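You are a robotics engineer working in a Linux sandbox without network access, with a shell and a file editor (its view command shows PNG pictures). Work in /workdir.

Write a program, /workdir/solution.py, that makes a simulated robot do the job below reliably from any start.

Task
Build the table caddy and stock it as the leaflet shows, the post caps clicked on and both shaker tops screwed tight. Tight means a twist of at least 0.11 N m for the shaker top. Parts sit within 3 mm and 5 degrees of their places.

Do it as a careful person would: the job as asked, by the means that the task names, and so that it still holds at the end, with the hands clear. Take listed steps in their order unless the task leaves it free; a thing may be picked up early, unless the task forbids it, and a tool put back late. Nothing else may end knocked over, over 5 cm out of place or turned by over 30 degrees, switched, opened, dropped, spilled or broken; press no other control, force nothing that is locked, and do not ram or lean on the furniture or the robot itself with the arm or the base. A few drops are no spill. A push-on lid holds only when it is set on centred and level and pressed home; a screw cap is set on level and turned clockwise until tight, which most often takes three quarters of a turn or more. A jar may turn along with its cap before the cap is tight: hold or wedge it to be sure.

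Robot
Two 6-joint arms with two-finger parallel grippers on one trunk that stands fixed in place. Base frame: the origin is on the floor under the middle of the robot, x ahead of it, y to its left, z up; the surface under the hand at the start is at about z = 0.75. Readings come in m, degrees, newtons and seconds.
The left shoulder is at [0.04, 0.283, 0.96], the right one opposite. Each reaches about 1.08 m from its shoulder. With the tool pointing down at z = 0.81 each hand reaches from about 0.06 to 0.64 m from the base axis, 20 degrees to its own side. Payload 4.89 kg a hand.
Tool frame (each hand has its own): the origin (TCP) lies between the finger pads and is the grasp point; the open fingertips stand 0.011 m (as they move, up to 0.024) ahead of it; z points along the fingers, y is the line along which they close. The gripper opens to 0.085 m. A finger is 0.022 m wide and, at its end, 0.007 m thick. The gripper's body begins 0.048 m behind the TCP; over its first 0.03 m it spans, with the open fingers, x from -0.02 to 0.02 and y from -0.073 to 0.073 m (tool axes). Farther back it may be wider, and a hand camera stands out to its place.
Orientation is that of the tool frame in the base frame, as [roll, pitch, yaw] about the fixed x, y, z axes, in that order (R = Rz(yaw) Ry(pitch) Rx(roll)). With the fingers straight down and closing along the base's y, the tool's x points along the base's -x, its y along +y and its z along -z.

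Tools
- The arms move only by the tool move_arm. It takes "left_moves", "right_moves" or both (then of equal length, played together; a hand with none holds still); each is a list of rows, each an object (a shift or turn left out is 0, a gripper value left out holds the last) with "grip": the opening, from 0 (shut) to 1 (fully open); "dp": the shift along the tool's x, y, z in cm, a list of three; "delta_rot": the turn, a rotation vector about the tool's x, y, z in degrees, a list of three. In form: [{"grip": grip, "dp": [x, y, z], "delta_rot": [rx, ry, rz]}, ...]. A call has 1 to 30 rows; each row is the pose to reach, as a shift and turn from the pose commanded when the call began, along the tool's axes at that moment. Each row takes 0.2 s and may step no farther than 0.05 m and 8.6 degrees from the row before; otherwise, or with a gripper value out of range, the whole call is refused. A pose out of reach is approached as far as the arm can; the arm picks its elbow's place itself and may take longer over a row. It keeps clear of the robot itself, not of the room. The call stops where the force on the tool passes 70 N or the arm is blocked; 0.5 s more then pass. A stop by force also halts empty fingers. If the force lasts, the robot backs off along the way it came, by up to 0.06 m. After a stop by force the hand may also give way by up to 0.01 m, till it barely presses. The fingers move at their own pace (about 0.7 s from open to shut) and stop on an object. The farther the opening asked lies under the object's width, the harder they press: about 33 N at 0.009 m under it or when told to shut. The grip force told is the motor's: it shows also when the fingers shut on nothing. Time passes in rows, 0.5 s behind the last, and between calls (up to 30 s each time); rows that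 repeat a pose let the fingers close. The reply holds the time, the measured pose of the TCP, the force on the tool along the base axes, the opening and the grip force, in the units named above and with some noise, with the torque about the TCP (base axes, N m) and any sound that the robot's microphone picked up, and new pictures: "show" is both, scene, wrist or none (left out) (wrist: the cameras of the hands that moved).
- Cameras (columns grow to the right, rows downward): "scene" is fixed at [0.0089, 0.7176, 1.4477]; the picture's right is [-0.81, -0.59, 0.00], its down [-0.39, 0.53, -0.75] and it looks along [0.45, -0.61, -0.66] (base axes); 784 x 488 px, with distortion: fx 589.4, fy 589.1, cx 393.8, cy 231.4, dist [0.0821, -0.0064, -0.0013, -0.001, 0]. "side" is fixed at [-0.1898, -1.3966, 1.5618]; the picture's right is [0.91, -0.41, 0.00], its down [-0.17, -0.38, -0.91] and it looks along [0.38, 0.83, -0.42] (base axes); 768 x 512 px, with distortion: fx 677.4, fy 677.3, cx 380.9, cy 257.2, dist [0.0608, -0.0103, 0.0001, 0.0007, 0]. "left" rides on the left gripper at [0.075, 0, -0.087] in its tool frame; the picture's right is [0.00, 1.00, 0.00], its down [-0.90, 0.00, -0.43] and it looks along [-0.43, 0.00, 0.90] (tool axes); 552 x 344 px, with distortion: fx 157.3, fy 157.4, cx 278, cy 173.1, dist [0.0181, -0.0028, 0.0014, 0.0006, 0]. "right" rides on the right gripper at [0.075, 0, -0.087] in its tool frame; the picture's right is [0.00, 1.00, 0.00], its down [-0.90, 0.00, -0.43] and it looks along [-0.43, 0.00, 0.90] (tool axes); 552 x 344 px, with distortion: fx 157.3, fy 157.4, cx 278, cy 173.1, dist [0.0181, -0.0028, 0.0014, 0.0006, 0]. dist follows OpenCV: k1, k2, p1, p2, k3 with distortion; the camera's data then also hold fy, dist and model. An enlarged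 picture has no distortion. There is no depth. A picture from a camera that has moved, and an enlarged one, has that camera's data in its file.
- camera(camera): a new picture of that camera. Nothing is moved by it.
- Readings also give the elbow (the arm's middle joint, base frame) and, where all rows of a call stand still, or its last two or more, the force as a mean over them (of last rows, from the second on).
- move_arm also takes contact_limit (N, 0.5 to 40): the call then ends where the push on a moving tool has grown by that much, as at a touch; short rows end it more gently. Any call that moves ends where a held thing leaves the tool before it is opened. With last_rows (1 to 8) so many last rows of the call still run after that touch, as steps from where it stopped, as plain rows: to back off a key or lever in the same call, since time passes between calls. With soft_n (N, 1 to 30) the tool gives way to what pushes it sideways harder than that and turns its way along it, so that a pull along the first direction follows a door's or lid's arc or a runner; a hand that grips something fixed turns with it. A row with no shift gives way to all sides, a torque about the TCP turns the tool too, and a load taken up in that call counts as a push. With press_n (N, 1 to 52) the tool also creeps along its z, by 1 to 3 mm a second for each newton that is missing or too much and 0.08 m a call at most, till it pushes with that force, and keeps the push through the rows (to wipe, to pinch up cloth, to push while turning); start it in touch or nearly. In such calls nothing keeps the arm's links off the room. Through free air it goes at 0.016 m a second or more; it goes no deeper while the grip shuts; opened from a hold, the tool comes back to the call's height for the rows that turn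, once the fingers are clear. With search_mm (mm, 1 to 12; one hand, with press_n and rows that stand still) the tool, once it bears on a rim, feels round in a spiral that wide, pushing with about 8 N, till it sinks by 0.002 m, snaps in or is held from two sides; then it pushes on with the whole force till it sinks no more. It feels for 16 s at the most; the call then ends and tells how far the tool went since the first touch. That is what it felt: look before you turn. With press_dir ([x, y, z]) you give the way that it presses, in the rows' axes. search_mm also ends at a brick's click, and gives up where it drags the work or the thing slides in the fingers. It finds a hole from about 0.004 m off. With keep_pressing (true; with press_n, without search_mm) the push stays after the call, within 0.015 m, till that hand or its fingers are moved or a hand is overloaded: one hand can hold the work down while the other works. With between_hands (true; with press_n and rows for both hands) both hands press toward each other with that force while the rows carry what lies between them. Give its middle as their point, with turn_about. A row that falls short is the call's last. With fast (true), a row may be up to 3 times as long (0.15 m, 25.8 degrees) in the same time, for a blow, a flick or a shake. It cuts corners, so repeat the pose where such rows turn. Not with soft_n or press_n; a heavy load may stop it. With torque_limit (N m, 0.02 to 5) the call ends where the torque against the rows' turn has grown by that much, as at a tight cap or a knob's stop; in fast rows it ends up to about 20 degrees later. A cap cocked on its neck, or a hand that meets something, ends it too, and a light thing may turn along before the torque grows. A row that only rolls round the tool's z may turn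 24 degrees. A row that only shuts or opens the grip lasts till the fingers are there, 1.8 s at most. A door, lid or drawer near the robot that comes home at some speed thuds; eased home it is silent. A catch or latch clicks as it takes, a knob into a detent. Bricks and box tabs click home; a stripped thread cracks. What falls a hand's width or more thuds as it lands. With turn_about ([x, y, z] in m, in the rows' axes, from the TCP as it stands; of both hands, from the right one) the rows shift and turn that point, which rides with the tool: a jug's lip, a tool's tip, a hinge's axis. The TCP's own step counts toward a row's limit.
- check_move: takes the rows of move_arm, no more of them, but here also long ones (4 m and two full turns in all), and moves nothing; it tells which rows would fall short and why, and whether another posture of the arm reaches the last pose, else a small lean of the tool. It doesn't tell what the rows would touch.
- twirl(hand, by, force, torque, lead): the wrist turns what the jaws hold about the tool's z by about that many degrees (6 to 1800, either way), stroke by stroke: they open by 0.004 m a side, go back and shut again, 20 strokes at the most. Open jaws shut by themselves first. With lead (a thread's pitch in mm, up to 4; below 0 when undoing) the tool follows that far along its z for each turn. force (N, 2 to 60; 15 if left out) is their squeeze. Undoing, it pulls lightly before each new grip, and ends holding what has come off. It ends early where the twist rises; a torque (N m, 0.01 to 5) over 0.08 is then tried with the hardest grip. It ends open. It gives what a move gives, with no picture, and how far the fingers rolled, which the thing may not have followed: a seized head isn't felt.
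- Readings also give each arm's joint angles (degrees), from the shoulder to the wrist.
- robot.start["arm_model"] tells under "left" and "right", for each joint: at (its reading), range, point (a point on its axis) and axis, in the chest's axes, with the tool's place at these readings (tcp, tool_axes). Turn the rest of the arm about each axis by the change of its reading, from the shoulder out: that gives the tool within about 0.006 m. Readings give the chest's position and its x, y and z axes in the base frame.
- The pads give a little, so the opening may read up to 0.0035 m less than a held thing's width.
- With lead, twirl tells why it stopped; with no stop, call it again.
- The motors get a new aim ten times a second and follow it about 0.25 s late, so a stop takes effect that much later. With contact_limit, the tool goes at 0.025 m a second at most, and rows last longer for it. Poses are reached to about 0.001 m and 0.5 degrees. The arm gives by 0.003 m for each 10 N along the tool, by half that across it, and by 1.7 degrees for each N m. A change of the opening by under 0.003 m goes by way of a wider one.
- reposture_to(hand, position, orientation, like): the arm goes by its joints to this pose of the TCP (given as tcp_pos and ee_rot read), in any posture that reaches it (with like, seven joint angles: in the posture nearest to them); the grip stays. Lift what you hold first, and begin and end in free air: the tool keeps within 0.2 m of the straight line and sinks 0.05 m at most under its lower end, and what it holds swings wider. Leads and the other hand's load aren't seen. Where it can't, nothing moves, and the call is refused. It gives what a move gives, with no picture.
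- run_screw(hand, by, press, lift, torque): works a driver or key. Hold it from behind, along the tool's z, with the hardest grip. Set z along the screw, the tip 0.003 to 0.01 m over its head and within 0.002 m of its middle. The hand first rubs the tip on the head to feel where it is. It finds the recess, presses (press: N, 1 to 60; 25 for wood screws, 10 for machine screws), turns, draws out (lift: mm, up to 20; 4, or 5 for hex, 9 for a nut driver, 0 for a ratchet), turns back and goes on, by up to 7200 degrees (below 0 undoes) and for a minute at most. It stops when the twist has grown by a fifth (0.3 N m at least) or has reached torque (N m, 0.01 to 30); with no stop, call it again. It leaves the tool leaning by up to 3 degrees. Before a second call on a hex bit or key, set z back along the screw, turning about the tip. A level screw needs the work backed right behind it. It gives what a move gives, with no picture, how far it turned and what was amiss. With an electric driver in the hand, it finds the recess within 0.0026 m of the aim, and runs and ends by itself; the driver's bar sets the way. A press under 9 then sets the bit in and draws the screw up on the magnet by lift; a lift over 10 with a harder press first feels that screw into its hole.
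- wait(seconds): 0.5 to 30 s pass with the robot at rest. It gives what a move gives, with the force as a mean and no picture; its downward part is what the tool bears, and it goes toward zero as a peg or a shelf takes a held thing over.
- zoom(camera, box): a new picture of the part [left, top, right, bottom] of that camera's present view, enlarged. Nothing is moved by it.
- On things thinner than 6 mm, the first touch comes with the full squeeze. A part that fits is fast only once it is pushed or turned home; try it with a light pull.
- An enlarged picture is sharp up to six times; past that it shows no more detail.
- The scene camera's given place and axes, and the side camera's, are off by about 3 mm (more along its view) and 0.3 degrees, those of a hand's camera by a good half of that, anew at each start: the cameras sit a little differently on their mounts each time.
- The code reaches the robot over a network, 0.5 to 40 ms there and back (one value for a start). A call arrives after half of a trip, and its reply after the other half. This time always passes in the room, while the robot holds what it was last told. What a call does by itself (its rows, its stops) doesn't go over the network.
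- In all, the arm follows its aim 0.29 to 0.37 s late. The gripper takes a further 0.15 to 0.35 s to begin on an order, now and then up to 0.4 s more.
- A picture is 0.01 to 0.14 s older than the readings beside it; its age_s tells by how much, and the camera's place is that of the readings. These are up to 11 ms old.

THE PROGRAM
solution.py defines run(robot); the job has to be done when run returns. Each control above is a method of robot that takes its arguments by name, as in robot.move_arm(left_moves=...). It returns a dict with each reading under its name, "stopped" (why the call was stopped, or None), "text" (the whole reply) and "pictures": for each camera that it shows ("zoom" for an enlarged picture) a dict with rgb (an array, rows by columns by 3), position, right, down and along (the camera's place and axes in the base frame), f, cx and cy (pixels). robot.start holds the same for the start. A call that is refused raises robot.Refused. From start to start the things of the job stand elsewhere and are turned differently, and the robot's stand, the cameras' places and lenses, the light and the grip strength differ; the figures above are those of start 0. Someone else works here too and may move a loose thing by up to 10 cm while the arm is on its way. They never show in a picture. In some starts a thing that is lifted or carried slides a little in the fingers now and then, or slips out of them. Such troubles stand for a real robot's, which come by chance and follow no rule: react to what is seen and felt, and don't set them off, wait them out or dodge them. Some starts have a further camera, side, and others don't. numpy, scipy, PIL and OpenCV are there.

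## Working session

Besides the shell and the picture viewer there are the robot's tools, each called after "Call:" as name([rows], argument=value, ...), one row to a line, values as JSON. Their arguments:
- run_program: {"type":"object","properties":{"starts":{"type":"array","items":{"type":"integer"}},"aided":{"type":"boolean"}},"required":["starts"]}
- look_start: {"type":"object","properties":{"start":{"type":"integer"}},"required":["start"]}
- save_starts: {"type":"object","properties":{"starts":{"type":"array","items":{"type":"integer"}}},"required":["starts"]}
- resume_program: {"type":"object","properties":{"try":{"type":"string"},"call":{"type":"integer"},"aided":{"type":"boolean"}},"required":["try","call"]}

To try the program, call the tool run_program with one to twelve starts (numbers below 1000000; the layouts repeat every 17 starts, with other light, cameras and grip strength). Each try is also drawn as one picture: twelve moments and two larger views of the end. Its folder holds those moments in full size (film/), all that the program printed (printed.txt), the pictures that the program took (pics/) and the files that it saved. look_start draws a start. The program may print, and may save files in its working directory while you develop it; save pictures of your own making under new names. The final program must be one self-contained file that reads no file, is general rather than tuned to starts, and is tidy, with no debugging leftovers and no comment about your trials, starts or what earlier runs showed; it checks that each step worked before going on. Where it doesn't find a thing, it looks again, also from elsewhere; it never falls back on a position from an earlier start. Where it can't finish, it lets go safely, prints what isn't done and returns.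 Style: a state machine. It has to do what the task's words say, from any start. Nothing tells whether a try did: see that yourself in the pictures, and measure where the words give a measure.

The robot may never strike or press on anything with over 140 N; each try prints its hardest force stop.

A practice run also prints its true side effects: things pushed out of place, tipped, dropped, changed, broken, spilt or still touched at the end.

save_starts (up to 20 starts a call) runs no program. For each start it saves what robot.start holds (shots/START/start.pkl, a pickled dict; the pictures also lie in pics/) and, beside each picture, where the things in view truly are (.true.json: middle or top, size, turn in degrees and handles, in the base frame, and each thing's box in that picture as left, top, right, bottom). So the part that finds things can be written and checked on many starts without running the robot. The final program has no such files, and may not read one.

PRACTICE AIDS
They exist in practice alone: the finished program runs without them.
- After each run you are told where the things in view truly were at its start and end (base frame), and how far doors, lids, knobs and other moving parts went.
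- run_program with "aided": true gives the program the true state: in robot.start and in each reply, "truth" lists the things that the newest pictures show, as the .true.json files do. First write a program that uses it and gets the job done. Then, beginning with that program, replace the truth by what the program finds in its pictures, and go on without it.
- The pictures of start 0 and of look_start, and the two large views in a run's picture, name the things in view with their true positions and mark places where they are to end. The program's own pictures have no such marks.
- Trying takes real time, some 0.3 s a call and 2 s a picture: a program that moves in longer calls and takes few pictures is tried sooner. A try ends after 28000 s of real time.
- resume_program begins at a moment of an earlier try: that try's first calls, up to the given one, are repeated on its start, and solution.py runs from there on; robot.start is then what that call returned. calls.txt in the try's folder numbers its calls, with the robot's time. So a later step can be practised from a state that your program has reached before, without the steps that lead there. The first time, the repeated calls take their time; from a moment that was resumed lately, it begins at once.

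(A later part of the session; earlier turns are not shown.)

Call:
run_program(starts=[165,166,167,168,169,170,171,172,173,175,176,180])

```text
start 165: the program ran to its end; ended at 1452 s after 874 calls; force stops 0; side effects: none; picture: runs/055_start165/film.png
truly, at the start (base frame, m): caddy base middle [0.531, 0.104, 0.791], turned 0.0 degrees; handle board middle [0.549, 0.4, 0.833], turned -9.0 degrees; long board middle [0.542, 0.36, 0.785], turned -9.0 degrees; end board middle [0.462, 0.286, 0.785], turned -9.0 degrees; cross divider middle [0.455, 0.243, 0.785], turned -9.0 degrees; long board middle [0.536, 0.318, 0.785], turned -9.0 degrees; end board middle [0.596, 0.265, 0.785], turned -9.0 degrees; cross divider middle [0.59, 0.222, 0.785], turned -9.0 degrees; salt pot middle [0.484, -0.01, 0.789], turned 93.0 degrees; pepper pot middle [0.471, -0.179, 0.797], turned 150.0 degrees; chilli pot middle [0.44, -0.078, 0.789], turned 139.0 degrees; toothpick pot middle [0.547, -0.297, 0.798], turned -47.0 degrees; sugar sachet carton middle [0.545, -0.164, 0.792], turned 80.0 degrees; cream napkin wad middle [0.625, -0.195, 0.81], turned -90.0 degrees; post cap middle [0.384, -0.14, 0.763], turned -131.0 degrees; post cap middle [0.405, -0.246, 0.765], turned -77.0 degrees
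truly, at the end (base frame, m): caddy base middle [0.532, 0.103, 0.791], turned 0.0 degrees; handle board middle [0.531, 0.104, 0.843], turned 0.0 degrees; long board middle [0.533, 0.048, 0.795], turned 0.0 degrees; end board middle [0.646, 0.104, 0.795], turned -90.0 degrees; cross divider middle [0.59, 0.105, 0.796], turned -92.0 degrees; long board middle [0.532, 0.158, 0.795], turned 0.0 degrees; end board middle [0.418, 0.104, 0.795], turned -90.0 degrees; cross divider middle [0.473, 0.104, 0.795], turned -92.0 degrees; salt pot middle [0.448, 0.077, 0.807], turned 90.0 degrees; pepper pot middle [0.616, 0.078, 0.807], turned -180.0 degrees; chilli pot middle [0.447, 0.128, 0.807], turned 90.0 degrees; toothpick pot middle [0.616, 0.129, 0.808], turned 0.0 degrees; sugar sachet carton middle [0.53, 0.076, 0.802], turned 0.0 degrees; cream napkin wad middle [0.533, 0.131, 0.82], turned -180.0 degrees; post cap middle [0.646, 0.158, 0.831], turned -129.0 degrees; post cap middle [0.418, 0.158, 0.831], turned -108.0 degrees
489 Trouble: the post cap slipped out of the fingers.
874 The caddy is built and stocked.

start 166: the program ran to its end; ended at 1496 s after 933 calls; force stops 0; side effects: none; picture: runs/055_start166/film.png
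truly, at the start (base frame, m): caddy base middle [0.633, 0.112, 0.791], turned -100.0 degrees; handle board middle [0.568, 0.479, 0.833], turned 6.0 degrees; long board middle [0.572, 0.439, 0.785], turned 6.0 degrees; end board middle [0.513, 0.346, 0.785], turned 6.0 degrees; cross divider middle [0.518, 0.303, 0.785], turned 6.0 degrees; long board middle [0.577, 0.396, 0.785], turned 6.0 degrees; end board middle [0.649, 0.36, 0.785], turned 6.0 degrees; cross divider middle [0.653, 0.317, 0.785], turned 6.0 degrees; salt pot middle [0.463, 0.108, 0.789], turned -17.0 degrees; pepper pot middle [0.539, -0.202, 0.797], turned -147.0 degrees; chilli pot middle [0.697, -0.363, 0.793], turned 25.0 degrees; toothpick pot middle [0.518, -0.412, 0.79], turned -34.0 degrees; sugar sachet carton middle [0.603, -0.145, 0.792], turned -90.0 degrees; cream napkin wad middle [0.675, -0.145, 0.81], turned -90.0 degrees; post cap middle [0.433, 0.179, 0.757], turned 41.0 degrees; post cap middle [0.499, -0.265, 0.765], turned -107.0 degrees
truly, at the end (base frame, m): caddy base middle [0.634, 0.114, 0.791], turned -100.0 degrees; handle board middle [0.635, 0.113, 0.843], turned -100.0 degrees; long board middle [0.58, 0.123, 0.795], turned -100.0 degrees; end board middle [0.614, 0.001, 0.795], turned -10.0 degrees; cross divider middle [0.624, 0.055, 0.795], turned -8.0 degrees; long board middle [0.688, 0.104, 0.795], turned -100.0 degrees; end board middle [0.655, 0.226, 0.795], turned -10.0 degrees; cross divider middle [0.645, 0.171, 0.796], turned -8.0 degrees; salt pot middle [0.625, 0.202, 0.807], turned -11.0 degrees; pepper pot middle [0.594, 0.035, 0.807], turned -100.0 degrees; chilli pot middle [0.675, 0.193, 0.807], turned 170.0 degrees; toothpick pot middle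 [0.644, 0.026, 0.808], turned -10.0 degrees; sugar sachet carton middle [0.608, 0.117, 0.802], turned 80.0 degrees; cream napkin wad middle [0.661, 0.107, 0.82], turned -101.0 degrees; post cap middle [0.667, -0.008, 0.831], turned -26.0 degrees; post cap middle [0.601, 0.235, 0.831], turned -83.0 degrees
527 Trouble: the salt pot is not where it was.
933 The caddy is built and stocked.

start 167: the program ran to its end; ended at 1376 s after 859 calls; force stops 0; side effects: none; picture: runs/055_start167/film.png
truly, at the start (base frame, m): caddy base middle [0.627, 0.131, 0.791], turned -97.0 degrees; handle board middle [0.556, 0.514, 0.833], turned 14.0 degrees; long board middle [0.566, 0.475, 0.785], turned 14.0 degrees; end board middle [0.521, 0.375, 0.785], turned 14.0 degrees; cross divider middle [0.531, 0.333, 0.785], turned 14.0 degrees; long board middle [0.576, 0.433, 0.785], turned 14.0 degrees; end board middle [0.653, 0.408, 0.785], turned 14.0 degrees; cross divider middle [0.663, 0.366, 0.785], turned 14.0 degrees; salt pot middle [0.434, 0.015, 0.789], turned 100.0 degrees; pepper pot middle [0.448, -0.136, 0.797], turned -90.0 degrees; chilli pot middle [0.549, -0.24, 0.797], turned -10.0 degrees; toothpick pot middle [0.512, -0.044, 0.798], turned -84.0 degrees; sugar sachet carton middle [0.641, -0.365, 0.77], turned 9.0 degrees; cream napkin wad middle [0.675, -0.095, 0.81], turned -90.0 degrees; post cap middle [0.587, -0.168, 0.765], turned -40.0 degrees; post cap middle [0.505, 0.097, 0.757], turned -122.0 degrees
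truly, at the end (base frame, m): caddy base middle [0.627, 0.132, 0.791], turned -97.0 degrees; handle board middle [0.628, 0.132, 0.843], turned -97.0 degrees; long board middle [0.572, 0.138, 0.795], turned -97.0 degrees; end board middle [0.613, 0.019, 0.795], turned -8.0 degrees; cross divider middle [0.62, 0.074, 0.795], turned -7.0 degrees; long board middle [0.681, 0.124, 0.795], turned -97.0 degrees; end board middle [0.642, 0.245, 0.795], turned -7.0 degrees; cross divider middle [0.635, 0.19, 0.795], turned -5.0 degrees; salt pot middle [0.611, 0.218, 0.807], turned 83.0 degrees; pepper pot middle [0.59, 0.053, 0.807], turned -98.0 degrees; chilli pot middle [0.663, 0.211, 0.807], turned 82.0 degrees; toothpick pot middle [0.642, 0.045, 0.808], turned -8.0 degrees; sugar sachet carton middle [0.6, 0.134, 0.802], turned 84.0 degrees; cream napkin wad middle [0.654, 0.13, 0.82], turned -98.0 degrees; post cap middle [0.587, 0.252, 0.831], turned -11.0 degrees; post cap middle [0.695, 0.238, 0.831], turned -68.0 degrees
859 The caddy is built and stocked.

start 168: the program ran to its end; ended at 1401 s after 903 calls; force stops 0; side effects: none; picture: runs/055_start168/film.png
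truly, at the start (base frame, m): caddy base middle [0.535, 0.085, 0.791], turned -94.0 degrees; handle board middle [0.553, 0.45, 0.833], turned -1.0 degrees; long board middle [0.552, 0.41, 0.785], turned -1.0 degrees; end board middle [0.483, 0.325, 0.785], turned -1.0 degrees; cross divider middle [0.482, 0.282, 0.785], turned -1.0 degrees; long board middle [0.552, 0.367, 0.785], turned -1.0 degrees; end board middle [0.619, 0.323, 0.785], turned -1.0 degrees; cross divider middle [0.618, 0.28, 0.785], turned -1.0 degrees; salt pot middle [0.665, 0.177, 0.789], turned -65.0 degrees; pepper pot middle [0.485, -0.213, 0.797], turned 83.0 degrees; chilli pot middle [0.466, -0.124, 0.797], turned -170.0 degrees; toothpick pot middle [0.476, -0.387, 0.79], turned 106.0 degrees; sugar sachet carton middle [0.407, -0.318, 0.792], turned -84.0 degrees; cream napkin wad middle [0.625, -0.145, 0.81], turned -90.0 degrees; post cap middle [0.635, -0.272, 0.765], turned -77.0 degrees; post cap middle [0.395, -0.092, 0.765], turned -104.0 degrees
truly, at the end (base frame, m): caddy base middle [0.535, 0.086, 0.791], turned -94.0 degrees; handle board middle [0.533, 0.087, 0.843], turned -94.0 degrees; long board middle [0.48, 0.09, 0.795], turned -94.0 degrees; end board middle [0.527, -0.027, 0.795], turned -4.0 degrees; cross divider middle [0.532, 0.028, 0.796], turned -5.0 degrees; long board middle [0.59, 0.082, 0.795], turned -94.0 degrees; end board middle [0.542, 0.2, 0.795], turned -4.0 degrees; cross divider middle [0.54, 0.146, 0.796], turned -5.0 degrees; salt pot middle [0.515, 0.173, 0.807], turned -92.0 degrees; pepper pot middle [0.504, 0.004, 0.807], turned 177.0 degrees; chilli pot middle [0.567, 0.168, 0.807], turned 86.0 degrees; toothpick pot middle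 [0.554, 0.0, 0.808], turned 176.0 degrees; sugar sachet carton middle [0.508, 0.09, 0.802], turned -95.0 degrees; cream napkin wad middle [0.564, 0.085, 0.82], turned -94.0 degrees; post cap middle [0.488, 0.204, 0.831], turned -115.0 degrees; post cap middle [0.473, -0.024, 0.831], turned -97.0 degrees
807 Trouble: the napkin wad slipped out of the fingers.
841 Trouble: the napkin wad slipped out of the fingers.
903 The caddy is built and stocked.

start 169: the program ran to its end; ended at 1149 s after 672 calls; force stops 0; side effects: none; picture: runs/055_start169/film.png
truly, at the start (base frame, m): caddy base middle [0.467, 0.135, 0.791], turned 92.0 degrees; handle board middle [0.455, 0.489, 0.833], turned -8.0 degrees; long board middle [0.449, 0.449, 0.785], turned -8.0 degrees; end board middle [0.37, 0.373, 0.785], turned -8.0 degrees; cross divider middle [0.364, 0.33, 0.785], turned -8.0 degrees; long board middle [0.443, 0.406, 0.785], turned -8.0 degrees; end board middle [0.505, 0.354, 0.785], turned -8.0 degrees; cross divider middle [0.499, 0.312, 0.785], turned -8.0 degrees; salt pot middle [0.399, -0.16, 0.797], turned -21.0 degrees; pepper pot middle [0.342, 0.037, 0.789], turned 94.0 degrees; chilli pot middle [0.513, -0.196, 0.797], turned 81.0 degrees; toothpick pot middle [0.566, -0.302, 0.794], turned -106.0 degrees; sugar sachet carton middle [0.313, 0.166, 0.784], turned 111.0 degrees; cream napkin wad middle [0.516, -0.099, 0.81], turned -92.0 degrees; post cap middle [0.574, 0.008, 0.757], turned 67.0 degrees; post cap middle [0.279, 0.015, 0.757], turned -161.0 degrees
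truly, at the end (base frame, m): caddy base middle [0.468, 0.135, 0.791], turned 92.0 degrees; handle board middle [0.468, 0.135, 0.843], turned -88.0 degrees; long board middle [0.413, 0.133, 0.795], turned -88.0 degrees; end board middle [0.472, 0.021, 0.795], turned 2.0 degrees; cross divider middle [0.47, 0.077, 0.795], turned 2.0 degrees; long board middle [0.523, 0.138, 0.795], turned -88.0 degrees; end board middle [0.463, 0.249, 0.795], turned 2.0 degrees; cross divider middle [0.465, 0.193, 0.795], turned 2.0 degrees; salt pot middle [0.399, -0.16, 0.797], turned -21.0 degrees; pepper pot middle [0.342, 0.037, 0.789], turned 94.0 degrees; chilli pot middle [0.513, -0.196, 0.797], turned 81.0 degrees; toothpick pot middle [0.566, -0.302, 0.794], turned -106.0 degrees; sugar sachet carton middle [0.313, 0.166, 0.784], turned 111.0 degrees; cream napkin wad middle [0.342, -0.09, 0.81], turned -60.0 degrees; post cap middle [0.517, 0.251, 0.831], turned 53.0 degrees; post cap middle [0.408, 0.247, 0.831], turned 170.0 degrees
595 Trouble: the hand met something on its way to the post cap.
620 Trouble: the hand met something on its way to the post cap.
662 Trouble: the post cap cannot be brought to its place.
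672 Not done: one post cap is not fitted; one salt pot is not fitted; one chilli pot is not fitted; one pepper pot is not fitted; one toothpick pot is not fitted; one shaker top is not fitted; one shaker top is not fitted; one sugar carton is not fitted; one napkin wad is not fitted.

start 170: the program ran to its end; ended at 1731 s after 1093 calls; force stops 0; side effects: none; picture: runs/055_start170/film.png
truly, at the start (base frame, m): caddy base middle [0.48, 0.125, 0.791], turned -90.0 degrees; handle board middle [0.438, 0.48, 0.833], turned -5.0 degrees; long board middle [0.435, 0.44, 0.785], turned -5.0 degrees; end board middle [0.36, 0.359, 0.785], turned -5.0 degrees; cross divider middle [0.357, 0.316, 0.785], turned -5.0 degrees; long board middle [0.431, 0.397, 0.785], turned -5.0 degrees; end board middle [0.496, 0.349, 0.785], turned -5.0 degrees; cross divider middle [0.492, 0.306, 0.785], turned -5.0 degrees; salt pot middle [0.353, 0.069, 0.789], turned 111.0 degrees; pepper pot middle [0.343, 0.198, 0.789], turned 100.0 degrees; chilli pot middle [0.312, -0.217, 0.797], turned -173.0 degrees; toothpick pot middle [0.319, -0.377, 0.79], turned 61.0 degrees; sugar sachet carton middle [0.428, -0.081, 0.792], turned -16.0 degrees; cream napkin wad middle [0.525, -0.095, 0.81], turned -90.0 degrees; post cap middle [0.582, -0.079, 0.757], turned 101.0 degrees; post cap middle [0.427, -0.363, 0.757], turned -73.0 degrees
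truly, at the end (base frame, m): caddy base middle [0.45, 0.131, 0.791], turned -102.0 degrees; handle board middle [0.451, 0.131, 0.843], turned -102.0 degrees; long board middle [0.397, 0.142, 0.795], turned -102.0 degrees; end board middle [0.426, 0.02, 0.795], turned -12.0 degrees; cross divider middle [0.438, 0.074, 0.795], turned -12.0 degrees; long board middle [0.503, 0.119, 0.795], turned -102.0 degrees; end board middle [0.475, 0.242, 0.795], turned -12.0 degrees; cross divider middle [0.463, 0.189, 0.795], turned -16.0 degrees; salt pot middle [0.444, 0.219, 0.807], turned 78.0 degrees; pepper pot middle [0.407, 0.053, 0.807], turned 78.0 degrees; chilli pot middle [0.493, 0.207, 0.807], turned -102.0 degrees; toothpick pot middle [0.457, 0.043, 0.808], turned 77.0 degrees; sugar sachet carton middle [0.425, 0.137, 0.802], turned -103.0 degrees; cream napkin wad middle [0.477, 0.125, 0.82], turned -103.0 degrees; post cap middle [0.421, 0.254, 0.831], turned 57.0 degrees; post cap middle [0.528, 0.23, 0.831], turned 2.0 degrees
169 Trouble: the long board does not enter its slots.
200 Trouble: the long board does not enter its slots.
591 Trouble: the chilli pot is not where it was.
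628 Trouble: the chilli pot has shifted in the fingers.
854 Trouble: the shaker top slipped out of the fingers.
864 Trouble: the caddy is not where it was.
1093 The caddy is built and stocked.

start 171: the program ran to its end; ended at 1504 s after 955 calls; force stops 0; side effects: none; picture: runs/055_start171/film.png
truly, at the start (base frame, m): caddy base middle [0.389, -0.007, 0.791], turned 13.0 degrees; handle board middle [0.426, 0.42, 0.833], turned 8.0 degrees; long board middle [0.432, 0.38, 0.785], turned 8.0 degrees; end board middle [0.377, 0.285, 0.785], turned 8.0 degrees; cross divider middle [0.383, 0.243, 0.785], turned 8.0 degrees; long board middle [0.438, 0.338, 0.785], turned 8.0 degrees; end board middle [0.512, 0.305, 0.785], turned 8.0 degrees; cross divider middle [0.518, 0.262, 0.785], turned 8.0 degrees; salt pot middle [0.409, 0.165, 0.789], turned 55.0 degrees; pepper pot middle [0.385, -0.339, 0.797], turned 8.0 degrees; chilli pot middle [0.375, -0.147, 0.797], turned 77.0 degrees; toothpick pot middle [0.475, -0.322, 0.798], turned 77.0 degrees; sugar sachet carton middle [0.453, -0.195, 0.792], turned -90.0 degrees; cream napkin wad middle [0.525, -0.195, 0.81], turned -90.0 degrees; post cap middle [0.266, -0.134, 0.757], turned -67.0 degrees; post cap middle [0.27, -0.365, 0.757], turned 45.0 degrees
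truly, at the end (base frame, m): caddy base middle [0.39, -0.01, 0.791], turned 14.0 degrees; handle board middle [0.392, -0.01, 0.843], turned 14.0 degrees; long board middle [0.377, 0.044, 0.795], turned 14.0 degrees; end board middle [0.28, -0.037, 0.795], turned -76.0 degrees; cross divider middle [0.334, -0.024, 0.796], turned -79.0 degrees; long board middle [0.404, -0.063, 0.795], turned 14.0 degrees; end board middle [0.502, 0.017, 0.795], turned -76.0 degrees; cross divider middle [0.449, 0.004, 0.795], turned -78.0 degrees; salt pot middle [0.468, 0.035, 0.807], turned 15.0 degrees; pepper pot middle [0.302, -0.004, 0.807], turned 13.0 degrees; chilli pot middle [0.479, -0.015, 0.807], turned 104.0 degrees; toothpick pot middle [0.315, -0.058, 0.808], turned -166.0 degrees; sugar sachet carton middle [0.384, 0.017, 0.802], turned 13.0 degrees; cream napkin wad middle [0.398, -0.036, 0.82], turned 14.0 degrees; post cap middle [0.267, 0.016, 0.831], turned -14.0 degrees; post cap middle [0.514, -0.035, 0.831], turned 21.0 degrees
436 Trouble: the post cap slipped out of the fingers.
955 Not done: one toothpick pot may be askew.

start 172: the program ran to its end; ended at 1335 s after 832 calls; force stops 0; side effects: none; picture: runs/055_start172/film.png
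truly, at the start (base frame, m): caddy base middle [0.592, 0.181, 0.791], turned -94.0 degrees; handle board middle [0.532, 0.548, 0.833], turned -1.0 degrees; long board middle [0.531, 0.508, 0.785], turned -1.0 degrees; end board middle [0.462, 0.423, 0.785], turned -1.0 degrees; cross divider middle [0.462, 0.38, 0.785], turned -1.0 degrees; long board middle [0.531, 0.465, 0.785], turned -1.0 degrees; end board middle [0.598, 0.421, 0.785], turned -1.0 degrees; cross divider middle [0.597, 0.378, 0.785], turned -1.0 degrees; salt pot middle [0.407, -0.29, 0.789], turned 46.0 degrees; pepper pot middle [0.41, 0.061, 0.793], turned 28.0 degrees; chilli pot middle [0.427, -0.049, 0.797], turned -176.0 degrees; toothpick pot middle [0.687, -0.082, 0.79], turned -94.0 degrees; sugar sachet carton middle [0.598, -0.212, 0.792], turned -167.0 degrees; cream napkin wad middle [0.619, -0.041, 0.81], turned -92.0 degrees; post cap middle [0.465, 0.292, 0.757], turned -55.0 degrees; post cap middle [0.462, 0.135, 0.757], turned -152.0 degrees
truly, at the end (base frame, m): caddy base middle [0.594, 0.18, 0.791], turned -94.0 degrees; handle board middle [0.595, 0.179, 0.843], turned -94.0 degrees; long board middle [0.539, 0.184, 0.795], turned -94.0 degrees; end board middle [0.586, 0.066, 0.795], turned -4.0 degrees; cross divider middle [0.59, 0.12, 0.795], turned -3.0 degrees; long board middle [0.649, 0.176, 0.795], turned -94.0 degrees; end board middle [0.602, 0.293, 0.795], turned -4.0 degrees; cross divider middle [0.599, 0.238, 0.796], turned -3.0 degrees; salt pot middle [0.574, 0.266, 0.807], turned 86.0 degrees; pepper pot middle [0.563, 0.097, 0.807], turned 87.0 degrees; chilli pot middle [0.626, 0.262, 0.807], turned -4.0 degrees; toothpick pot middle [0.614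, 0.093, 0.808], turned -94.0 degrees; sugar sachet carton middle [0.568, 0.18, 0.802], turned -94.0 degrees; cream napkin wad middle [0.621, 0.179, 0.82], turned -94.0 degrees; post cap middle [0.532, 0.07, 0.831], turned -83.0 degrees; post cap middle [0.656, 0.29, 0.831], turned -101.0 degrees
832 The caddy is built and stocked.

start 173: the program ran to its end; ended at 1492 s after 899 calls; force stops 0; side effects: none; picture: runs/055_start173/film.png
truly, at the start (base frame, m): caddy base middle [0.489, 0.096, 0.791], turned -90.0 degrees; handle board middle [0.48, 0.447, 0.833], turned -2.0 degrees; long board middle [0.478, 0.407, 0.785], turned -2.0 degrees; end board middle [0.408, 0.323, 0.785], turned -2.0 degrees; cross divider middle [0.407, 0.28, 0.785], turned -2.0 degrees; long board middle [0.477, 0.364, 0.785], turned -2.0 degrees; end board middle [0.544, 0.319, 0.785], turned -2.0 degrees; cross divider middle [0.543, 0.276, 0.785], turned -2.0 degrees; salt pot middle [0.347, 0.019, 0.789], turned -89.0 degrees; pepper pot middle [0.346, -0.234, 0.797], turned -8.0 degrees; chilli pot middle [0.439, -0.363, 0.793], turned 119.0 degrees; toothpick pot middle [0.559, -0.287, 0.798], turned 100.0 degrees; sugar sachet carton middle [0.459, -0.094, 0.792], turned 159.0 degrees; cream napkin wad middle [0.575, -0.145, 0.81], turned -90.0 degrees; post cap middle [0.318, -0.164, 0.757], turned -158.0 degrees; post cap middle [0.381, 0.077, 0.757], turned -81.0 degrees
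truly, at the end (base frame, m): caddy base middle [0.489, 0.096, 0.791], turned -90.0 degrees; handle board middle [0.49, 0.097, 0.843], turned -90.0 degrees; long board middle [0.434, 0.096, 0.795], turned -90.0 degrees; end board middle [0.49, -0.018, 0.795], turned 0.0 degrees; cross divider middle [0.49, 0.038, 0.795], turned -1.0 degrees; long board middle [0.544, 0.097, 0.795], turned -90.0 degrees; end board middle [0.49, 0.211, 0.795], turned 0.0 degrees; cross divider middle [0.49, 0.156, 0.795], turned -2.0 degrees; salt pot middle [0.465, 0.181, 0.807], turned -90.0 degrees; pepper pot middle [0.463, 0.012, 0.807], turned -3.0 degrees; chilli pot middle [0.517, 0.181, 0.807], turned -91.0 degrees; toothpick pot middle [0.516, 0.011, 0.808], turned -180.0 degrees; sugar sachet carton middle [0.462, 0.096, 0.802], turned 90.0 degrees; cream napkin wad middle [0.517, 0.097, 0.82], turned -90.0 degrees; post cap middle [0.543, -0.018, 0.831], turned -113.0 degrees; post cap middle [0.434, -0.017, 0.831], turned -98.0 degrees
143 Trouble: the long board slipped out of the fingers.
535 Trouble: the salt pot slipped out of the fingers.
566 Trouble: the salt pot slipped out of the fingers.
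603 Trouble: the chilli pot slipped out of the fingers.
899 The caddy is built and stocked.

start 175: the program ran to its end; ended at 1427 s after 841 calls; force stops 0; side effects: none; picture: runs/055_start175/film.png
truly, at the start (base frame, m): caddy base middle [0.533, 0.118, 0.791], turned 15.0 degrees; handle board middle [0.556, 0.443, 0.833], turned -6.0 degrees; long board middle [0.552, 0.403, 0.785], turned -6.0 degrees; end board middle [0.475, 0.325, 0.785], turned -6.0 degrees; cross divider middle [0.47, 0.282, 0.785], turned -6.0 degrees; long board middle [0.547, 0.36, 0.785], turned -6.0 degrees; end board middle [0.61, 0.31, 0.785], turned -6.0 degrees; cross divider middle [0.606, 0.267, 0.785], turned -6.0 degrees; salt pot middle [0.559, -0.397, 0.789], turned 49.0 degrees; pepper pot middle [0.401, -0.415, 0.789], turned 136.0 degrees; chilli pot middle [0.559, -0.255, 0.797], turned -23.0 degrees; toothpick pot middle [0.6, -0.321, 0.798], turned 74.0 degrees; sugar sachet carton middle [0.552, -0.099, 0.792], turned 113.0 degrees; cream napkin wad middle [0.625, -0.145, 0.81], turned -90.0 degrees; post cap middle [0.383, -0.148, 0.763], turned 71.0 degrees; post cap middle [0.48, -0.033, 0.757], turned 175.0 degrees
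truly, at the end (base frame, m): caddy base middle [0.533, 0.118, 0.791], turned 15.0 degrees; handle board middle [0.534, 0.117, 0.843], turned 15.0 degrees; long board middle [0.518, 0.171, 0.795], turned -165.0 degrees; end board middle [0.424, 0.087, 0.795], turned -75.0 degrees; cross divider middle [0.477, 0.102, 0.795], turned -73.0 degrees; long board middle [0.548, 0.065, 0.795], turned 15.0 degrees; end board middle [0.644, 0.148, 0.795], turned -75.0 degrees; cross divider middle [0.59, 0.133, 0.795], turned -74.0 degrees; salt pot middle [0.609, 0.165, 0.807], turned 105.0 degrees; pepper pot middle [0.446, 0.121, 0.807], turned -165.0 degrees; chilli pot middle [0.622, 0.117, 0.807], turned 15.0 degrees; toothpick pot middle [0.459, 0.071, 0.808], turned 106.0 degrees; sugar sachet carton middle [0.527, 0.143, 0.802], turned -164.0 degrees; cream napkin wad middle [0.541, 0.091, 0.82], turned -164.0 degrees; post cap middle [0.438, 0.035, 0.831], turned 107.0 degrees; post cap middle [0.658, 0.096, 0.831], turned 142.0 degrees
480 Trouble: the fingers did not close on the post cap.
841 The caddy is built and stocked.

start 176: the program did not end by itself; ended at 247 s after 200 calls; force stops 0; side effects: none; picture: runs/055_start176/film.png
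truly, at the start (base frame, m): caddy base middle [0.486, 0.137, 0.791], turned -41.0 degrees; handle board middle [0.497, 0.481, 0.833], turned 1.0 degrees; long board middle [0.498, 0.441, 0.785], turned 1.0 degrees; end board middle [0.431, 0.354, 0.785], turned 1.0 degrees; cross divider middle [0.431, 0.311, 0.785], turned 1.0 degrees; long board middle [0.498, 0.398, 0.785], turned 1.0 degrees; end board middle [0.567, 0.356, 0.785], turned 1.0 degrees; cross divider middle [0.567, 0.313, 0.785], turned 1.0 degrees; salt pot middle [0.471, -0.376, 0.789], turned 157.0 degrees; pepper pot middle [0.502, -0.326, 0.792], turned -88.0 degrees; chilli pot middle [0.503, -0.23, 0.797], turned -90.0 degrees; toothpick pot middle [0.575, -0.23, 0.798], turned -90.0 degrees; sugar sachet carton middle [0.501, -0.125, 0.792], turned 113.0 degrees; cream napkin wad middle [0.575, -0.095, 0.81], turned -90.0 degrees; post cap middle [0.602, -0.329, 0.757], turned 90.0 degrees; post cap middle [0.401, -0.065, 0.765], turned 84.0 degrees
truly, at the end (base frame, m): caddy base middle [0.486, 0.137, 0.791], turned -41.0 degrees; handle board middle [0.497, 0.481, 0.833], turned 1.0 degrees; long board middle [0.498, 0.441, 0.785], turned 1.0 degrees; end board middle [0.431, 0.354, 0.785], turned 1.0 degrees; cross divider middle [0.431, 0.311, 0.785], turned 1.0 degrees; long board middle [0.498, 0.398, 0.785], turned 1.0 degrees; end board middle [0.567, 0.356, 0.785], turned 1.0 degrees; cross divider middle [0.567, 0.313, 0.785], turned 1.0 degrees; salt pot middle [0.471, -0.376, 0.789], turned 157.0 degrees; pepper pot middle [0.502, -0.326, 0.792], turned -88.0 degrees; chilli pot middle [0.503, -0.23, 0.797], turned -90.0 degrees; toothpick pot middle [0.575, -0.23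, 0.798], turned -90.0 degrees; sugar sachet carton middle [0.501, -0.125, 0.792], turned 113.0 degrees; cream napkin wad middle [0.575, -0.095, 0.81], turned -90.0 degrees; post cap middle [0.602, -0.329, 0.757], turned 90.0 degrees; post cap middle [0.401, -0.065, 0.765], turned 84.0 degrees

start 180: the program ran to its end; ended at 1418 s after 874 calls; force stops 0; side effects: none; picture: runs/055_start180/film.png
truly, at the start (base frame, m): caddy base middle [0.513, -0.011, 0.791], turned 58.0 degrees; handle board middle [0.535, 0.361, 0.833], turned -1.0 degrees; long board middle [0.534, 0.32, 0.785], turned -1.0 degrees; end board middle [0.464, 0.236, 0.785], turned -1.0 degrees; cross divider middle [0.463, 0.193, 0.785], turned -1.0 degrees; long board middle [0.533, 0.277, 0.785], turned -1.0 degrees; end board middle [0.6, 0.233, 0.785], turned -1.0 degrees; cross divider middle [0.599, 0.19, 0.785], turned -1.0 degrees; salt pot middle [0.623, -0.339, 0.797], turned 170.0 degrees; pepper pot middle [0.401, -0.216, 0.797], turned -117.0 degrees; chilli pot middle [0.632, -0.474, 0.789], turned -89.0 degrees; toothpick pot middle [0.546, -0.341, 0.798], turned -138.0 degrees; sugar sachet carton middle [0.51, -0.435, 0.792], turned -2.0 degrees; cream napkin wad middle [0.625, -0.245, 0.81], turned -90.0 degrees; post cap middle [0.365, -0.31, 0.757], turned 106.0 degrees; post cap middle [0.563, -0.243, 0.765], turned -149.0 degrees
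truly, at the end (base frame, m): caddy base middle [0.514, -0.011, 0.791], turned 58.0 degrees; handle board middle [0.516, -0.011, 0.843], turned -122.0 degrees; long board middle [0.467, 0.017, 0.795], turned -122.0 degrees; end board middle [0.455, -0.108, 0.795], turned -32.0 degrees; cross divider middle [0.484, -0.061, 0.796], turned -35.0 degrees; long board middle [0.561, -0.04, 0.795], turned 58.0 degrees; end board middle [0.575, 0.085, 0.795], turned -32.0 degrees; cross divider middle [0.546, 0.038, 0.795], turned -33.0 degrees; salt pot middle [0.538, 0.073, 0.807], turned -122.0 degrees; pepper pot middle [0.448, -0.069, 0.807], turned -123.0 degrees; chilli pot middle [0.58, 0.047, 0.807], turned -32.0 degrees; toothpick pot middle [0.491, -0.097, 0.808], turned 58.0 degrees; sugar sachet carton middle [0.491, 0.003, 0.802], turned 58.0 degrees; cream napkin wad middle [0.538, -0.026, 0.82], turned 58.0 degrees; post cap middle [0.5, -0.137, 0.831], turned 110.0 degrees; post cap middle [0.529, 0.114, 0.831], turned -38.0 degrees
420 Trouble: the fingers did not close on the post cap.
595 Trouble: the toothpick pot has shifted in the fingers.
874 The caddy is built and stocked.
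```

```bash
cd /workdir; tail -30 runs/055_start176/printed.txt | cut -c1-250; tail -25 runs/055_start176/log.txt | cut -c1-220; tail -3 runs/055_start176/calls.txt | cut -c1-200
```

```text
    157 199.8 r 4   True [ 528.5 -556.3 1155.1] err [-1.5 -1.3  2.1] [-0.1 -0.1  0. ] F=[0.9 1.1 0.7] M=[0.02 0.03 0.02] w=85.3 
    159 201.2 r 4   True [ 531.2 -634.5 1154.5] err [1.2 0.5 1.5] [-0.1 -0.1  0. ] F=[ 0.5 -0.5 -0.3] M=[ 0.01  0.03 -0.01] w=85.3 
 > detect pepper pot 0.18(508 -348 t8)
    161 209.7 r 6   True [ 522.6 -476.9 1072. ] err [-1.9  0.1  0.3] [0.1 0.2 0.3] F=[-0.6 -0.4 -1. ] M=[ 0.02 -0.01  0.  ] w=85.3 
    163 211.6 r 6   True [ 413.6 -415.3  982. ] err [-1.4  2.3 -0.6] [ 0.1  0.  -0.1] F=[ 0.6 -0.1  0.9] M=[ 0.01 -0.03  0.01] w=85.3 
 > 164 study PEPPER sup 0.17 n 258 d=(-14.4 -4.6 -5.8) r=(-0.3 8.1 -55.4) (496.8 -344.5 749.7) yaw -110.6 tilt 0.1 col 0.72
    165 214.6 r 10   True [ 380.5 -549.7 1099.8] err [ 0.5  0.3 -0.2] [ 0.3  0.1 -0.1] F=[-0.4  0.6  0. ] M=[0.   0.02 0.01] w=85.3 
    166 218.1 l 14   True [ 400.5   76.  1153.1] err [0.5 1.  0.1] [0.1 0.2 0. ] F=[-0.7  0.1 -0.6] M=[0.03 0.   0.  ] w=85.2 
    168 219.6 l 4   True [ 400.5  154.9 1153.6] err [ 0.5 -0.1  0.6] [ 0.1 -0.   0. ] F=[-0.7  0.9  0.1] M=[-0.01  0.03 -0.02] w=85.2 
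    170 221.0 l 4   True [ 400.2  236.2 1154.1] err [0.2 1.2 1.1] [ 0.1 -0.   0. ] F=[-0.3 -0.2  0.4] M=[ 0.01  0.01 -0.01] w=85.2 
    172 222.5 l 4   True [ 402.2  314.9 1152.8] err [ 2.2 -0.1 -0.2] [ 0.1 -0.   0. ] F=[ 0.3 -0.1 -0.2] M=[ 0.01  0.01 -0.03] w=85.2 
    174 224.0 l 4   True [ 400.9  395.9 1153.9] err [0.9 0.9 0.9] [ 0.1 -0.   0. ] F=[ 0.6  1.  -0.8] M=[ 0.   -0.01  0.  ] w=85.2 
    176 225.5 l 4   True [ 398.7  473.6 1152.8] err [-1.3 -1.4 -0.2] [ 0.1 -0.   0. ] F=[0.5 0.1 1.7] M=[-0.02 -0.02  0.03] w=85.2 
    178 227.0 l 4   True [ 399.8  554.  1151. ] err [-0.2 -1.  -2. ] [ 0.1  0.  -0. ] F=[-0.9  0.   0.2] M=[-0.02  0.03  0.01] w=85.2 
    180 228.5 l 4   True [ 399.5  633.9 1149.6] err [-0.5 -1.1 -3.4] [ 0.1  0.  -0. ] F=[ 0.2 -0.3  0.6] M=[-0.01  0.03  0.02] w=85.2 
    182 231.5 l 12   True [ 380.1  549.6 1100.2] err [ 0.1 -0.4  0.2] [ 0.2 -0.2  0. ] F=[ 0.1  0.2 -0.5] M=[-0.02  0.01 -0.05] w=85.2 
    183 235.2 r 15   True [ 400.7    6.  1152.2] err [ 0.7  1.  -0.8] [0.1 0.1 0. ] F=[-0.4 -1.2  0.5] M=[0.   0.01 0.01] w=85.3 
    185 236.7 r 4   True [ 401.4  -74.6 1152.3] err [ 1.4  0.4 -0.7] [0.1 0.1 0. ] F=[-0.5 -0.4  0. ] M=[-0.02  0.    0.02] w=85.3 
    187 238.2 r 4   True [ 401.1 -153.9 1151. ] err [ 1.1  1.1 -2. ] [0.1 0.1 0. ] F=[ 0.3  0.1 -0.9] M=[-0.02  0.    0.03] w=85.3 
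    189 239.7 r 4   True [ 401.8 -233.7 1152.9] err [ 1.8  1.3 -0.1] [0.1 0.1 0. ] F=[1.4 0.4 0.4] M=[-0.04 -0.05 -0.02] w=85.3 
    191 241.1 r 4   True [ 399.  -314.9 1151.3] err [-1.   0.1 -1.7] [0.1 0.1 0. ] F=[-0.6  0.6  0.6] M=[ 0.02 -0.03 -0.01] w=85.3 
    193 242.6 r 4   True [ 399.6 -395.7 1151.7] err [-0.4 -0.7 -1.3] [0.1 0.1 0. ] F=[-0.1  0.2  0.2] M=[-0.01  0.03  0.  ] w=85.3 
    195 244.1 r 4   True [ 399.1 -474.1 1151.1] err [-0.9  0.9 -1.9] [0.1 0.1 0. ] F=[-0.6  0.7 -0.9] M=[ 0.    0.   -0.02] w=85.3 
    197 245.6 r 4   True [ 399.8 -554.6 1153.4] err [-0.2  0.4  0.4] [0.1 0.1 0. ] F=[0.  0.6 0.5] M=[ 0.01  0.03 -0.01] w=85.3 
    199 247.1 r 4   True [ 400.  -634.3 1151.9] err [ 0.   0.7 -1.1] [0.1 0.1 0. ] F=[ 0.9 -0.7 -1.2] M=[ 0.01 -0.02 -0.04] w=85.3 
198 245.6 s zoom
199 247.1 s move_arm
200 247.1 s zoom
```

```bash
cd /workdir && cat dev/lg.sh; bash dev/lg.sh 055_start169 570 680 200 | tail -70
```

```text
#!/bin/bash
# lg.sh RUN from to : log lines for call range
awk -v a=$2 -v b=$3 '{n=0; for(i=1;i<=3;i++) if($i ~ /^[0-9]+$/){n=$i;break} if(n) last=n; if(last>=a && last<=b) print}' /workdir/runs/$1*/log.txt | sed -e 's/  */ /g' -e 's/\[ /[/g' -e 's/stopped in row \([0-9]*\) ([a-z]* hand): /STOP\1 /' -e 's/the force on the tool changed by as much.*/touch/' | cut -c1-${4:-190}
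 625 1017.3 r 5 True [530.7 -64.4 917.2] err [-0.7 0.6 0.4] [-0.2 0.1 0.1] F=[0.3 -0.1 -0.2] M=[-0.02 -0.01 0.02] w=44.6 hardest press of base, trunk or arm so far: 75 N | stops so far: 2
 627 1019.2 r 6 True [496. -154. 919.2] err [0.8 -0.7 -0.5] [0. 0. -0.1] F=[1.1 0.4 0.4] M=[0.01 0. 0.01] w=44.6 hardest press of base, trunk or arm so far: 75 N | stops so far: 2
 > 628 study CAP sup 0.62 n 151 d=(-0.0 0.0 -0.2) r=(0.1 0.6 -13.6) (610.1 -112.8 761.1) yaw 55.0 tilt 90.7 col 0.91
 > seize post cap right cost 1.3 open 38 tool (605.6 -109.4 781.2) yaw -32.0 tilt 178.4 grasp (20.2 0.0 5.4) yaw 28.9 tilt 90.0
 629 1031.8 r 6 w38 True [605.7 -107.8 851.5] err [-0. -0.3 0.4] [0.1 -0.2 -0.2] F=[0.8 0. 0.3] M=[0.04 0.04 -0.01] w=38.3 hardest press of base, trunk or arm so far: 75 N | stops so far: 2
 > 630 still_there CAP sup 0.76 n 86 d=(0.0 -0.1 -0.0) r=(0.2 -0.0 0.0) (610.3 -112.7 761.1) yaw 55.0 tilt 90.7 
 631 1036.1 r 18 contact=4 True [606.1 -109.1 781.6] err [0.5 0.3 0.4] [0.1 -0.2 -0.2] F=[-0.3 -0.5 -0.1] M=[0.01 -0.01 -0.03] w=38.3 hardest press of base, trunk or arm so far: 75 N | stops so far: 2
 632 1037.5 r 1 w0 True [606.1 -109.1 781.5] err [0.4 0.3 0.2] [0. -0.2 -0.2] F=[-0.5 -0.5 1.4] M=[-0.02 -0.02 0.01] w=23.2 hardest press of base, trunk or arm so far: 75 N | stops so far: 2
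 633 1039.7 r 7 True [605.8 -109.1 841.2] err [0.1 0.3 -0.1] [0.1 -0.1 -0.2] F=[-0.5 0. -0.2] M=[-0.02 -0.01 -0.04] w=23.2 hardest press of base, trunk or arm so far: 75 N | stops so far: 2
== 633 carry 1040s real 1410 cpu 187 post cap
 > 634 refit_load CAP sup 0.75 n 61 d=(1.5 -0.1 -0.7) r=(0.1 1.0 -0.0) (610.7 -112.8 822.3) yaw 48.8 tilt 89.8 
 635 1053.4 r 11 True [603.9 -113.8 805.4] err [-0.7 -0.9 0.6] [0.1 0. 0.2] F=[1.1 -1. -0.1] M=[-0.03 -0.02 0.02] w=23.2 hardest press of base, trunk or arm so far: 75 N | stops so far: 2
 636 1055.7 r 7 contact=3 False [604.1 -113. 781.3] err [-0.5 -0.1 3. ] [0.1 0. 0.2] F=[1.3 0.2 0.1] M=[0.02 -0.03 -0.03] w=23.2 hardest press of base, trunk or arm so far: 75 N | stops so far: 2 | ST
 637 1057.4 r 1 w28 True [604. -113. 781.3] err [-0.1 0. 0. ] [0. 0. 0.] F=[0.7 0.4 -0.1] M=[0. 0.02 0.02] w=28.5 hardest press of base, trunk or arm so far: 75 N | stops so far: 2
 638 1059.2 r 5 True [605.5 -112.8 817.2] err [1.4 0.2 -0.1] [-0. 0. 0.] F=[-0.3 0. -0.3] M=[0.02 0.04 0.01] w=28.5 hardest press of base, trunk or arm so far: 75 N | stops so far: 2
== 638 choose 1059s real 1446 cpu 198 post cap
== 638 take 1059s real 1446 cpu 198 post cap
 639 1060.9 r 5 True [591.8 -95.1 941.3] err [0.1 0.3 -0.4] [-0. -0.1 -0.1] F=[0. 0.7 0.5] M=[0.02 0.05 0.01] w=28.5 hardest press of base, trunk or arm so far: 75 N | stops so far: 2
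 641 1062.7 r 5 True [647.4 -3.6 920.1] err [-0.5 -0.1 -1. ] [0. 0. -0.2] F=[-0.1 -0.5 -0.1] M=[-0.01 0.02 -0.01] w=28.5 hardest press of base, trunk or arm so far: 75 N | stops so far: 2
 > 642 study CAP sup 0.56 n 154 d=(-1.0 0.2 0.7) r=(0.4 -0.2 -0.0) (606.7 -117.7 761.5) yaw 118.7 tilt 90.2 col 0.92
 > seize post cap right cost 1.3 open 38 tool (604.1 -112.9 781.6) yaw -61.6 tilt 179.8 grasp (20.2 0.0 5.4) yaw 28.9 tilt 90.0
 643 1081.4 r 6 w38 True [603.6 -113.1 852.2] err [-0.4 -0.3 0.6] [0.1 0.2 -0.1] F=[0.6 0.4 0.1] M=[0. -0.01 0.02] w=38.5 hardest press of base, trunk or arm so far: 75 N | stops so far: 2
 > 644 still_there CAP sup 0.76 n 87 d=(0.0 0.0 -0.0) r=(-0.5 -0.0 0.0) (606.7 -117.8 761.5) yaw 118.2 tilt 90.2 
 645 1085.7 r 18 contact=4 True [603.7 -113.1 781.9] err [-0.4 -0.2 0.3] [0. 0.3 -0.1] F=[0.5 -0.5 -0.5] M=[0.05 -0.02 0. ] w=38.5 hardest press of base, trunk or arm so far: 75 N | stops so far: 2
 646 1087.0 r 1 w0 True [603.7 -113.1 781.8] err [-0.3 -0.1 0.1] [0. 0.2 -0.1] F=[0.6 -1.1 0. ] M=[-0.04 0. -0.02] w=23.0 hardest press of base, trunk or arm so far: 75 N | stops so far: 2
 647 1088.7 r 5 True [604.6 -112.8 817.9] err [0.6 0.2 0.2] [0. 0.2 -0.1] F=[0.2 0.1 -0.2] M=[-0.01 -0.03 0.03] w=23.0 hardest press of base, trunk or arm so far: 75 N | stops so far: 2
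== 647 carry 1089s real 1490 cpu 215 post cap
 > 648 refit_load CAP sup 0.84 n 60 d=(0.7 0.1 -0.5) r=(0.1 -0.2 0.0) (607.4 -118.1 798.3) yaw 71.6 tilt 90.2 
 649 1104.1 r 12 True [480.1 -129.4 832. ] err [0.2 -0.1 0.4] [0. -0. -0.] F=[0.5 0.2 -0.7] M=[0.01 0.01 0.01] w=23.0 hardest press of base, trunk or arm so far: 75 N | stops so far: 2
 650 1107.4 r 12 contact=3 False [479.8 -129.6 789.7] err [-0.1 -0.3 2.6] [0. -0. -0.1] F=[-0.4 -0.2 0.8] M=[0.01 0. 0. ] w=23.0 hardest press of base, trunk or arm so far: 75 N | stops so far: 2 | ST
 651 1108.7 r 1 w28 True [479.8 -129.6 789.7] err [0. 0. 0.] [-0. 0. 0.1] F=[0.2 -0.3 0.2] M=[-0.02 0.03 0.03] w=28.7 hardest press of base, trunk or arm so far: 75 N | stops so far: 2
 652 1110.8 r 7 True [479.7 -129.8 849.7] err [-0.1 -0.2 0. ] [0. 0. 0.] F=[-0.4 -0.4 -0.7] M=[-0.01 0.01 0.01] w=28.7 hardest press of base, trunk or arm so far: 75 N | stops so far: 2
== 652 choose 1111s real 1525 cpu 228 post cap
== 652 take 1111s real 1525 cpu 228 post cap
 653 1112.5 r 5 True [479.4 -109. 949.5] err [0.9 0.7 0.2] [-0.2 0. -0.2] F=[0. 0. 0.8] M=[-0.02 0.04 0.02] w=28.7 hardest press of base, trunk or arm so far: 75 N | stops so far: 2
 655 1114.3 r 5 True [573.9 -57.7 928.8] err [0.9 0.5 0.1] [0.2 0.1 0.1] F=[-0.1 -0.2 -0.1] M=[-0.03 0.01 0.03] w=28.7 hardest press of base, trunk or arm so far: 75 N | stops so far: 2
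 > 656 study CAP sup 0.56 n 153 d=(-0.5 0.2 0.2) r=(0.8 -0.2 -0.0) (479.9 -135.3 769.6) yaw 89.1 tilt 90.2 col 0.90
 > seize post cap right cost 3.3 open 38 tool (480.2 -115.6 783.8) yaw -91.0 tilt 134.8 grasp (-14.3 0.0 19.7) yaw 180.0 tilt 135.0
 657 1122.1 r 12 w38 True [480.9 -66.5 832.5] err [-0.2 -0.5 -0.7] [-0.1 -0.2 0.2] F=[0.1 0.3 -0.1] M=[-0.01 -0.04 0.02] w=38.4 hardest press of base, trunk or arm so far: 75 N | stops so far: 2
 > 658 still_there CAP sup 0.63 n 60 d=(-0.0 -0.3 0.4) r=(-0.8 -0.0 0.0) (479.6 -134.9 769.6) yaw 88.1 tilt 90.2 
 659 1126.4 r 18 contact=4 True [479.9 -115.5 783.2] err [-0.3 0.1 -0.6] [-0.1 -0.2 0.1] F=[0.1 0.6 -0.6] M=[0. -0.05 0. ] w=38.4 hardest press of base, trunk or arm so far: 75 N | stops so far: 2
 660 1127.6 r 1 w0 True [479.9 -115.5 783.2] err [-0.3 0.1 -0.5] [-0.1 -0.2 0.1] F=[0.5 0.1 1.1] M=[0.02 0.03 0.01] w=23.2 hardest press of base, trunk or arm so far: 75 N | stops so far: 2
 661 1130.5 r 11 True [479.6 -114.9 897.3] err [-0.6 0.7 -0.4] [-0.1 -0.2 0.1] F=[-0.3 -0.7 -0.7] M=[0.02 0. -0.01] w=23.2 hardest press of base, trunk or arm so far: 75 N | stops so far: 2
== 661 carry 1130s real 1549 cpu 233 post cap
 > 662 refit_load CAP sup 0.62 n 41 d=(-0.7 -0.1 0.0) r=(0.2 1.7 -0.0) (479.4 -134.6 884.4) yaw -84.9 tilt 92.0 
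!! 662 Trouble: the post cap cannot be brought to its place.
== 662 recover 1130s real 1550 cpu 233 post cap
 663 1131.9 l 1 w28 True [377.8 548.9 1100.8] err [-1.3 -0.7 0.6] [-0. -0.1 0.1] F=[0.2 -0.3 0.6] M=[-0.01 0.01 0.02] w=28.0 hardest press of base, trunk or arm so far: 75 N | stops so far: 2
 664 1133.0 l 2 True [377.8 548.9 1100.8] err [-1.3 -0.7 0.6] [-0. -0.1 0.1] F=[0.2 -0.3 -0.1] M=[0.01 -0.03 -0.04] w=28.0 hardest press of base, trunk or arm so far: 75 N | stops so far: 2
 665 1133.9 r 1 w0 True [479.6 -114.9 897.3] err [-0.5 0.6 -0.3] [-0.1 -0.1 0.1] F=[0.6 0.1 -0.4] M=[-0.01 0.01 0. ] w=23.2 hardest press of base, trunk or arm so far: 75 N | stops so far: 2
 666 1135.0 r 2 True [479.6 -114.9 897.3] err [-0.5 0.6 -0.3] [-0.1 -0.1 0.1] F=[-0.9 0.9 -0.3] M=[0.01 -0.01 -0.01] w=23.2 hardest press of base, trunk or arm so far: 75 N | stops so far: 2
== 666 stop 1135s real 1555 cpu 233 post cap
 667 1136.1 l 2 True [377.8 548.9 1100.8] err [-1.3 -0.7 0.6] [-0. -0.1 0.1] F=[0.1 0. 0.5] M=[0.02 -0.01 0.02] w=28.0 hardest press of base, trunk or arm so far: 75 N | stops so far: 2
 668 1139.7 r 14 True [511.7 -75.9 808.9] err [-0.3 0.2 -0.2] [-0.1 0. -0. ] F=[0.1 0.6 -0.9] M=[-0.01 0. -0.01] w=23.2 hardest press of base, trunk or arm so far: 75 N | stops so far: 2
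 669 1142.2 r 10 contact=3 False [511.6 -75.8 783.5] err [-0.4 0.3 10.8] [-0.1 0. 0.1] F=[-0.4 0.6 0.4] M=[-0.01 -0.03 0. ] w=23.2 hardest press of base, trunk or arm so far: 75 N | stops so far: 2 | 
 670 1143.4 r 1 w28 True [511.5 -75.9 783.5] err [-0.1 -0.1 0. ] [0. 0. 0.] F=[0. 0.2 -0.1] M=[0.03 0.01 0.01] w=28.5 hardest press of base, trunk or arm so far: 75 N | stops so far: 2
 671 1145.3 r 6 True [511.4 -76.3 831.3] err [-0.2 -0.5 -0.2] [-0. -0. 0.] F=[-0.6 0.1 0. ] M=[0.02 -0.01 0.03] w=28.5 hardest press of base, trunk or arm so far: 75 N | stops so far: 2
 672 1149.1 r 15 True [379.3 -549.3 1100.4] err [-0.7 0.7 0.4] [0.2 0.1 -0.1] F=[0. -0.8 0.5] M=[0.02 -0.01 0. ] w=28.5 hardest press of base, trunk or arm so far: 75 N | stops so far: 2
!! 672 Not done: one post cap is not fitted; one salt pot is not fitted; one chilli pot is not fitted; one pepper pot is not fitted; one toothpick pot is not fitted; one shaker top is not fitted; one 
END 1149s real 1571 cpu 233 base (467.8 134.9 749.7) yaw -87.7 tilt 0.0
 final divider d=(0.2 0.0 -0.1) r=(-0.1 -0.0 -0.1)
 final divider d=(0.4 -0.3 -0.4) r=(-0.0 0.0 -0.1)
 final end board d=(0.1 0.2 0.1) r=(0.1 -0.0 -0.1)
 final end board d=(0.1 -0.4 0.0) r=(-0.1 -0.0 0.2)
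 final long board d=(-0.5 -0.0 -0.4) r=(-0.0 -0.1 -0.1)
 final long board d=(0.4 0.2 -0.2) r=(-0.0 -0.1 0.1)
 final handle d=(0.2 0.1 -0.1) r=(-0.0 -0.1 -0.3)
 final post cap d=(0.0 0.0 0.0) r=(0.0 0.0 0.0)
 final post cap d=(0.0 0.0 0.0) r=(0.0 0.0 0.0)
 final post cap d=(0.0 0.0 0.0) r=(0.0 0.0 0.0)
```

```bash
cd /workdir && grep -h "examine PICKS\|STATE.*adjust\|nudge" runs/055_start171/log.txt | cut -c1-200; grep -h "examine DIVIDER" runs/055_start170/log.txt | cut -c1-200 | tail -8
```

```text
 > 666 examine PICKS sup 0.44 n 291 d=(0.3 1.3 1.1) r=(0.0 0.0 6.8) (313.9 -53.7 768.7) yaw -160.1 tilt 0.0 
 > 680 examine PICKS sup 0.64 n 303 d=(0.6 0.5 0.7) r=(0.0 -0.0 0.0) (314.1 -52.8 768.3) yaw -166.8 tilt 0.0 
 > 819 examine PICKS sup 0.59 n 232 d=(0.3 3.1 1.4) r=(-0.0 -0.0 -0.4) (315.3 -58.4 769.1) yaw -166.6 tilt 0.0 
 > 842 examine PICKS sup 0.66 n 206 d=(0.0 3.1 0.5) r=(-0.0 -0.1 0.1) (315.4 -58.3 768.2) yaw -166.2 tilt 0.1 
 > 489 examine DIVIDER sup 0.66 n 302 d=(0.2 -0.4 -0.1) r=(-0.0 0.0 0.3) (481.1 71.6 767.5) yaw 1.0 tilt 0.0 
 > 489 examine DIVIDER sup 0.68 n 150 d=(0.4 0.3 0.1) r=(-0.0 0.0 -0.2) (479.7 189.2 767.6) yaw 0.6 tilt 0.0 
 > 567 examine DIVIDER sup 0.91 n 125 d=(0.3 -0.1 -0.4) r=(-0.0 0.0 0.4) (480.9 71.7 767.2) yaw 1.0 tilt 0.1 
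 > 567 examine DIVIDER sup 0.81 n 246 d=(0.4 0.4 -0.4) r=(-0.0 0.0 -0.1) (479.8 189.2 767.0) yaw 0.5 tilt 0.0 
 > 950 examine DIVIDER sup 0.82 n 108 d=(1.0 0.4 -0.2) r=(0.0 -0.0 0.3) (439.0 73.4 768.0) yaw -12.1 tilt 0.0 
 > 950 examine DIVIDER sup 0.68 n 133 d=(0.9 0.2 -0.2) r=(0.0 -0.0 0.2) (464.0 187.5 768.0) yaw -12.3 tilt 0.0 
 > 978 examine DIVIDER sup 0.89 n 122 d=(0.5 0.0 -1.3) r=(-0.0 -0.0 0.1) (438.2 73.3 767.0) yaw -12.3 tilt 0.0 
 > 978 examine DIVIDER sup 0.75 n 147 d=(0.6 0.2 -0.8) r=(-0.0 0.0 -0.0) (463.4 187.7 767.4) yaw -12.4 tilt 0.0 
```

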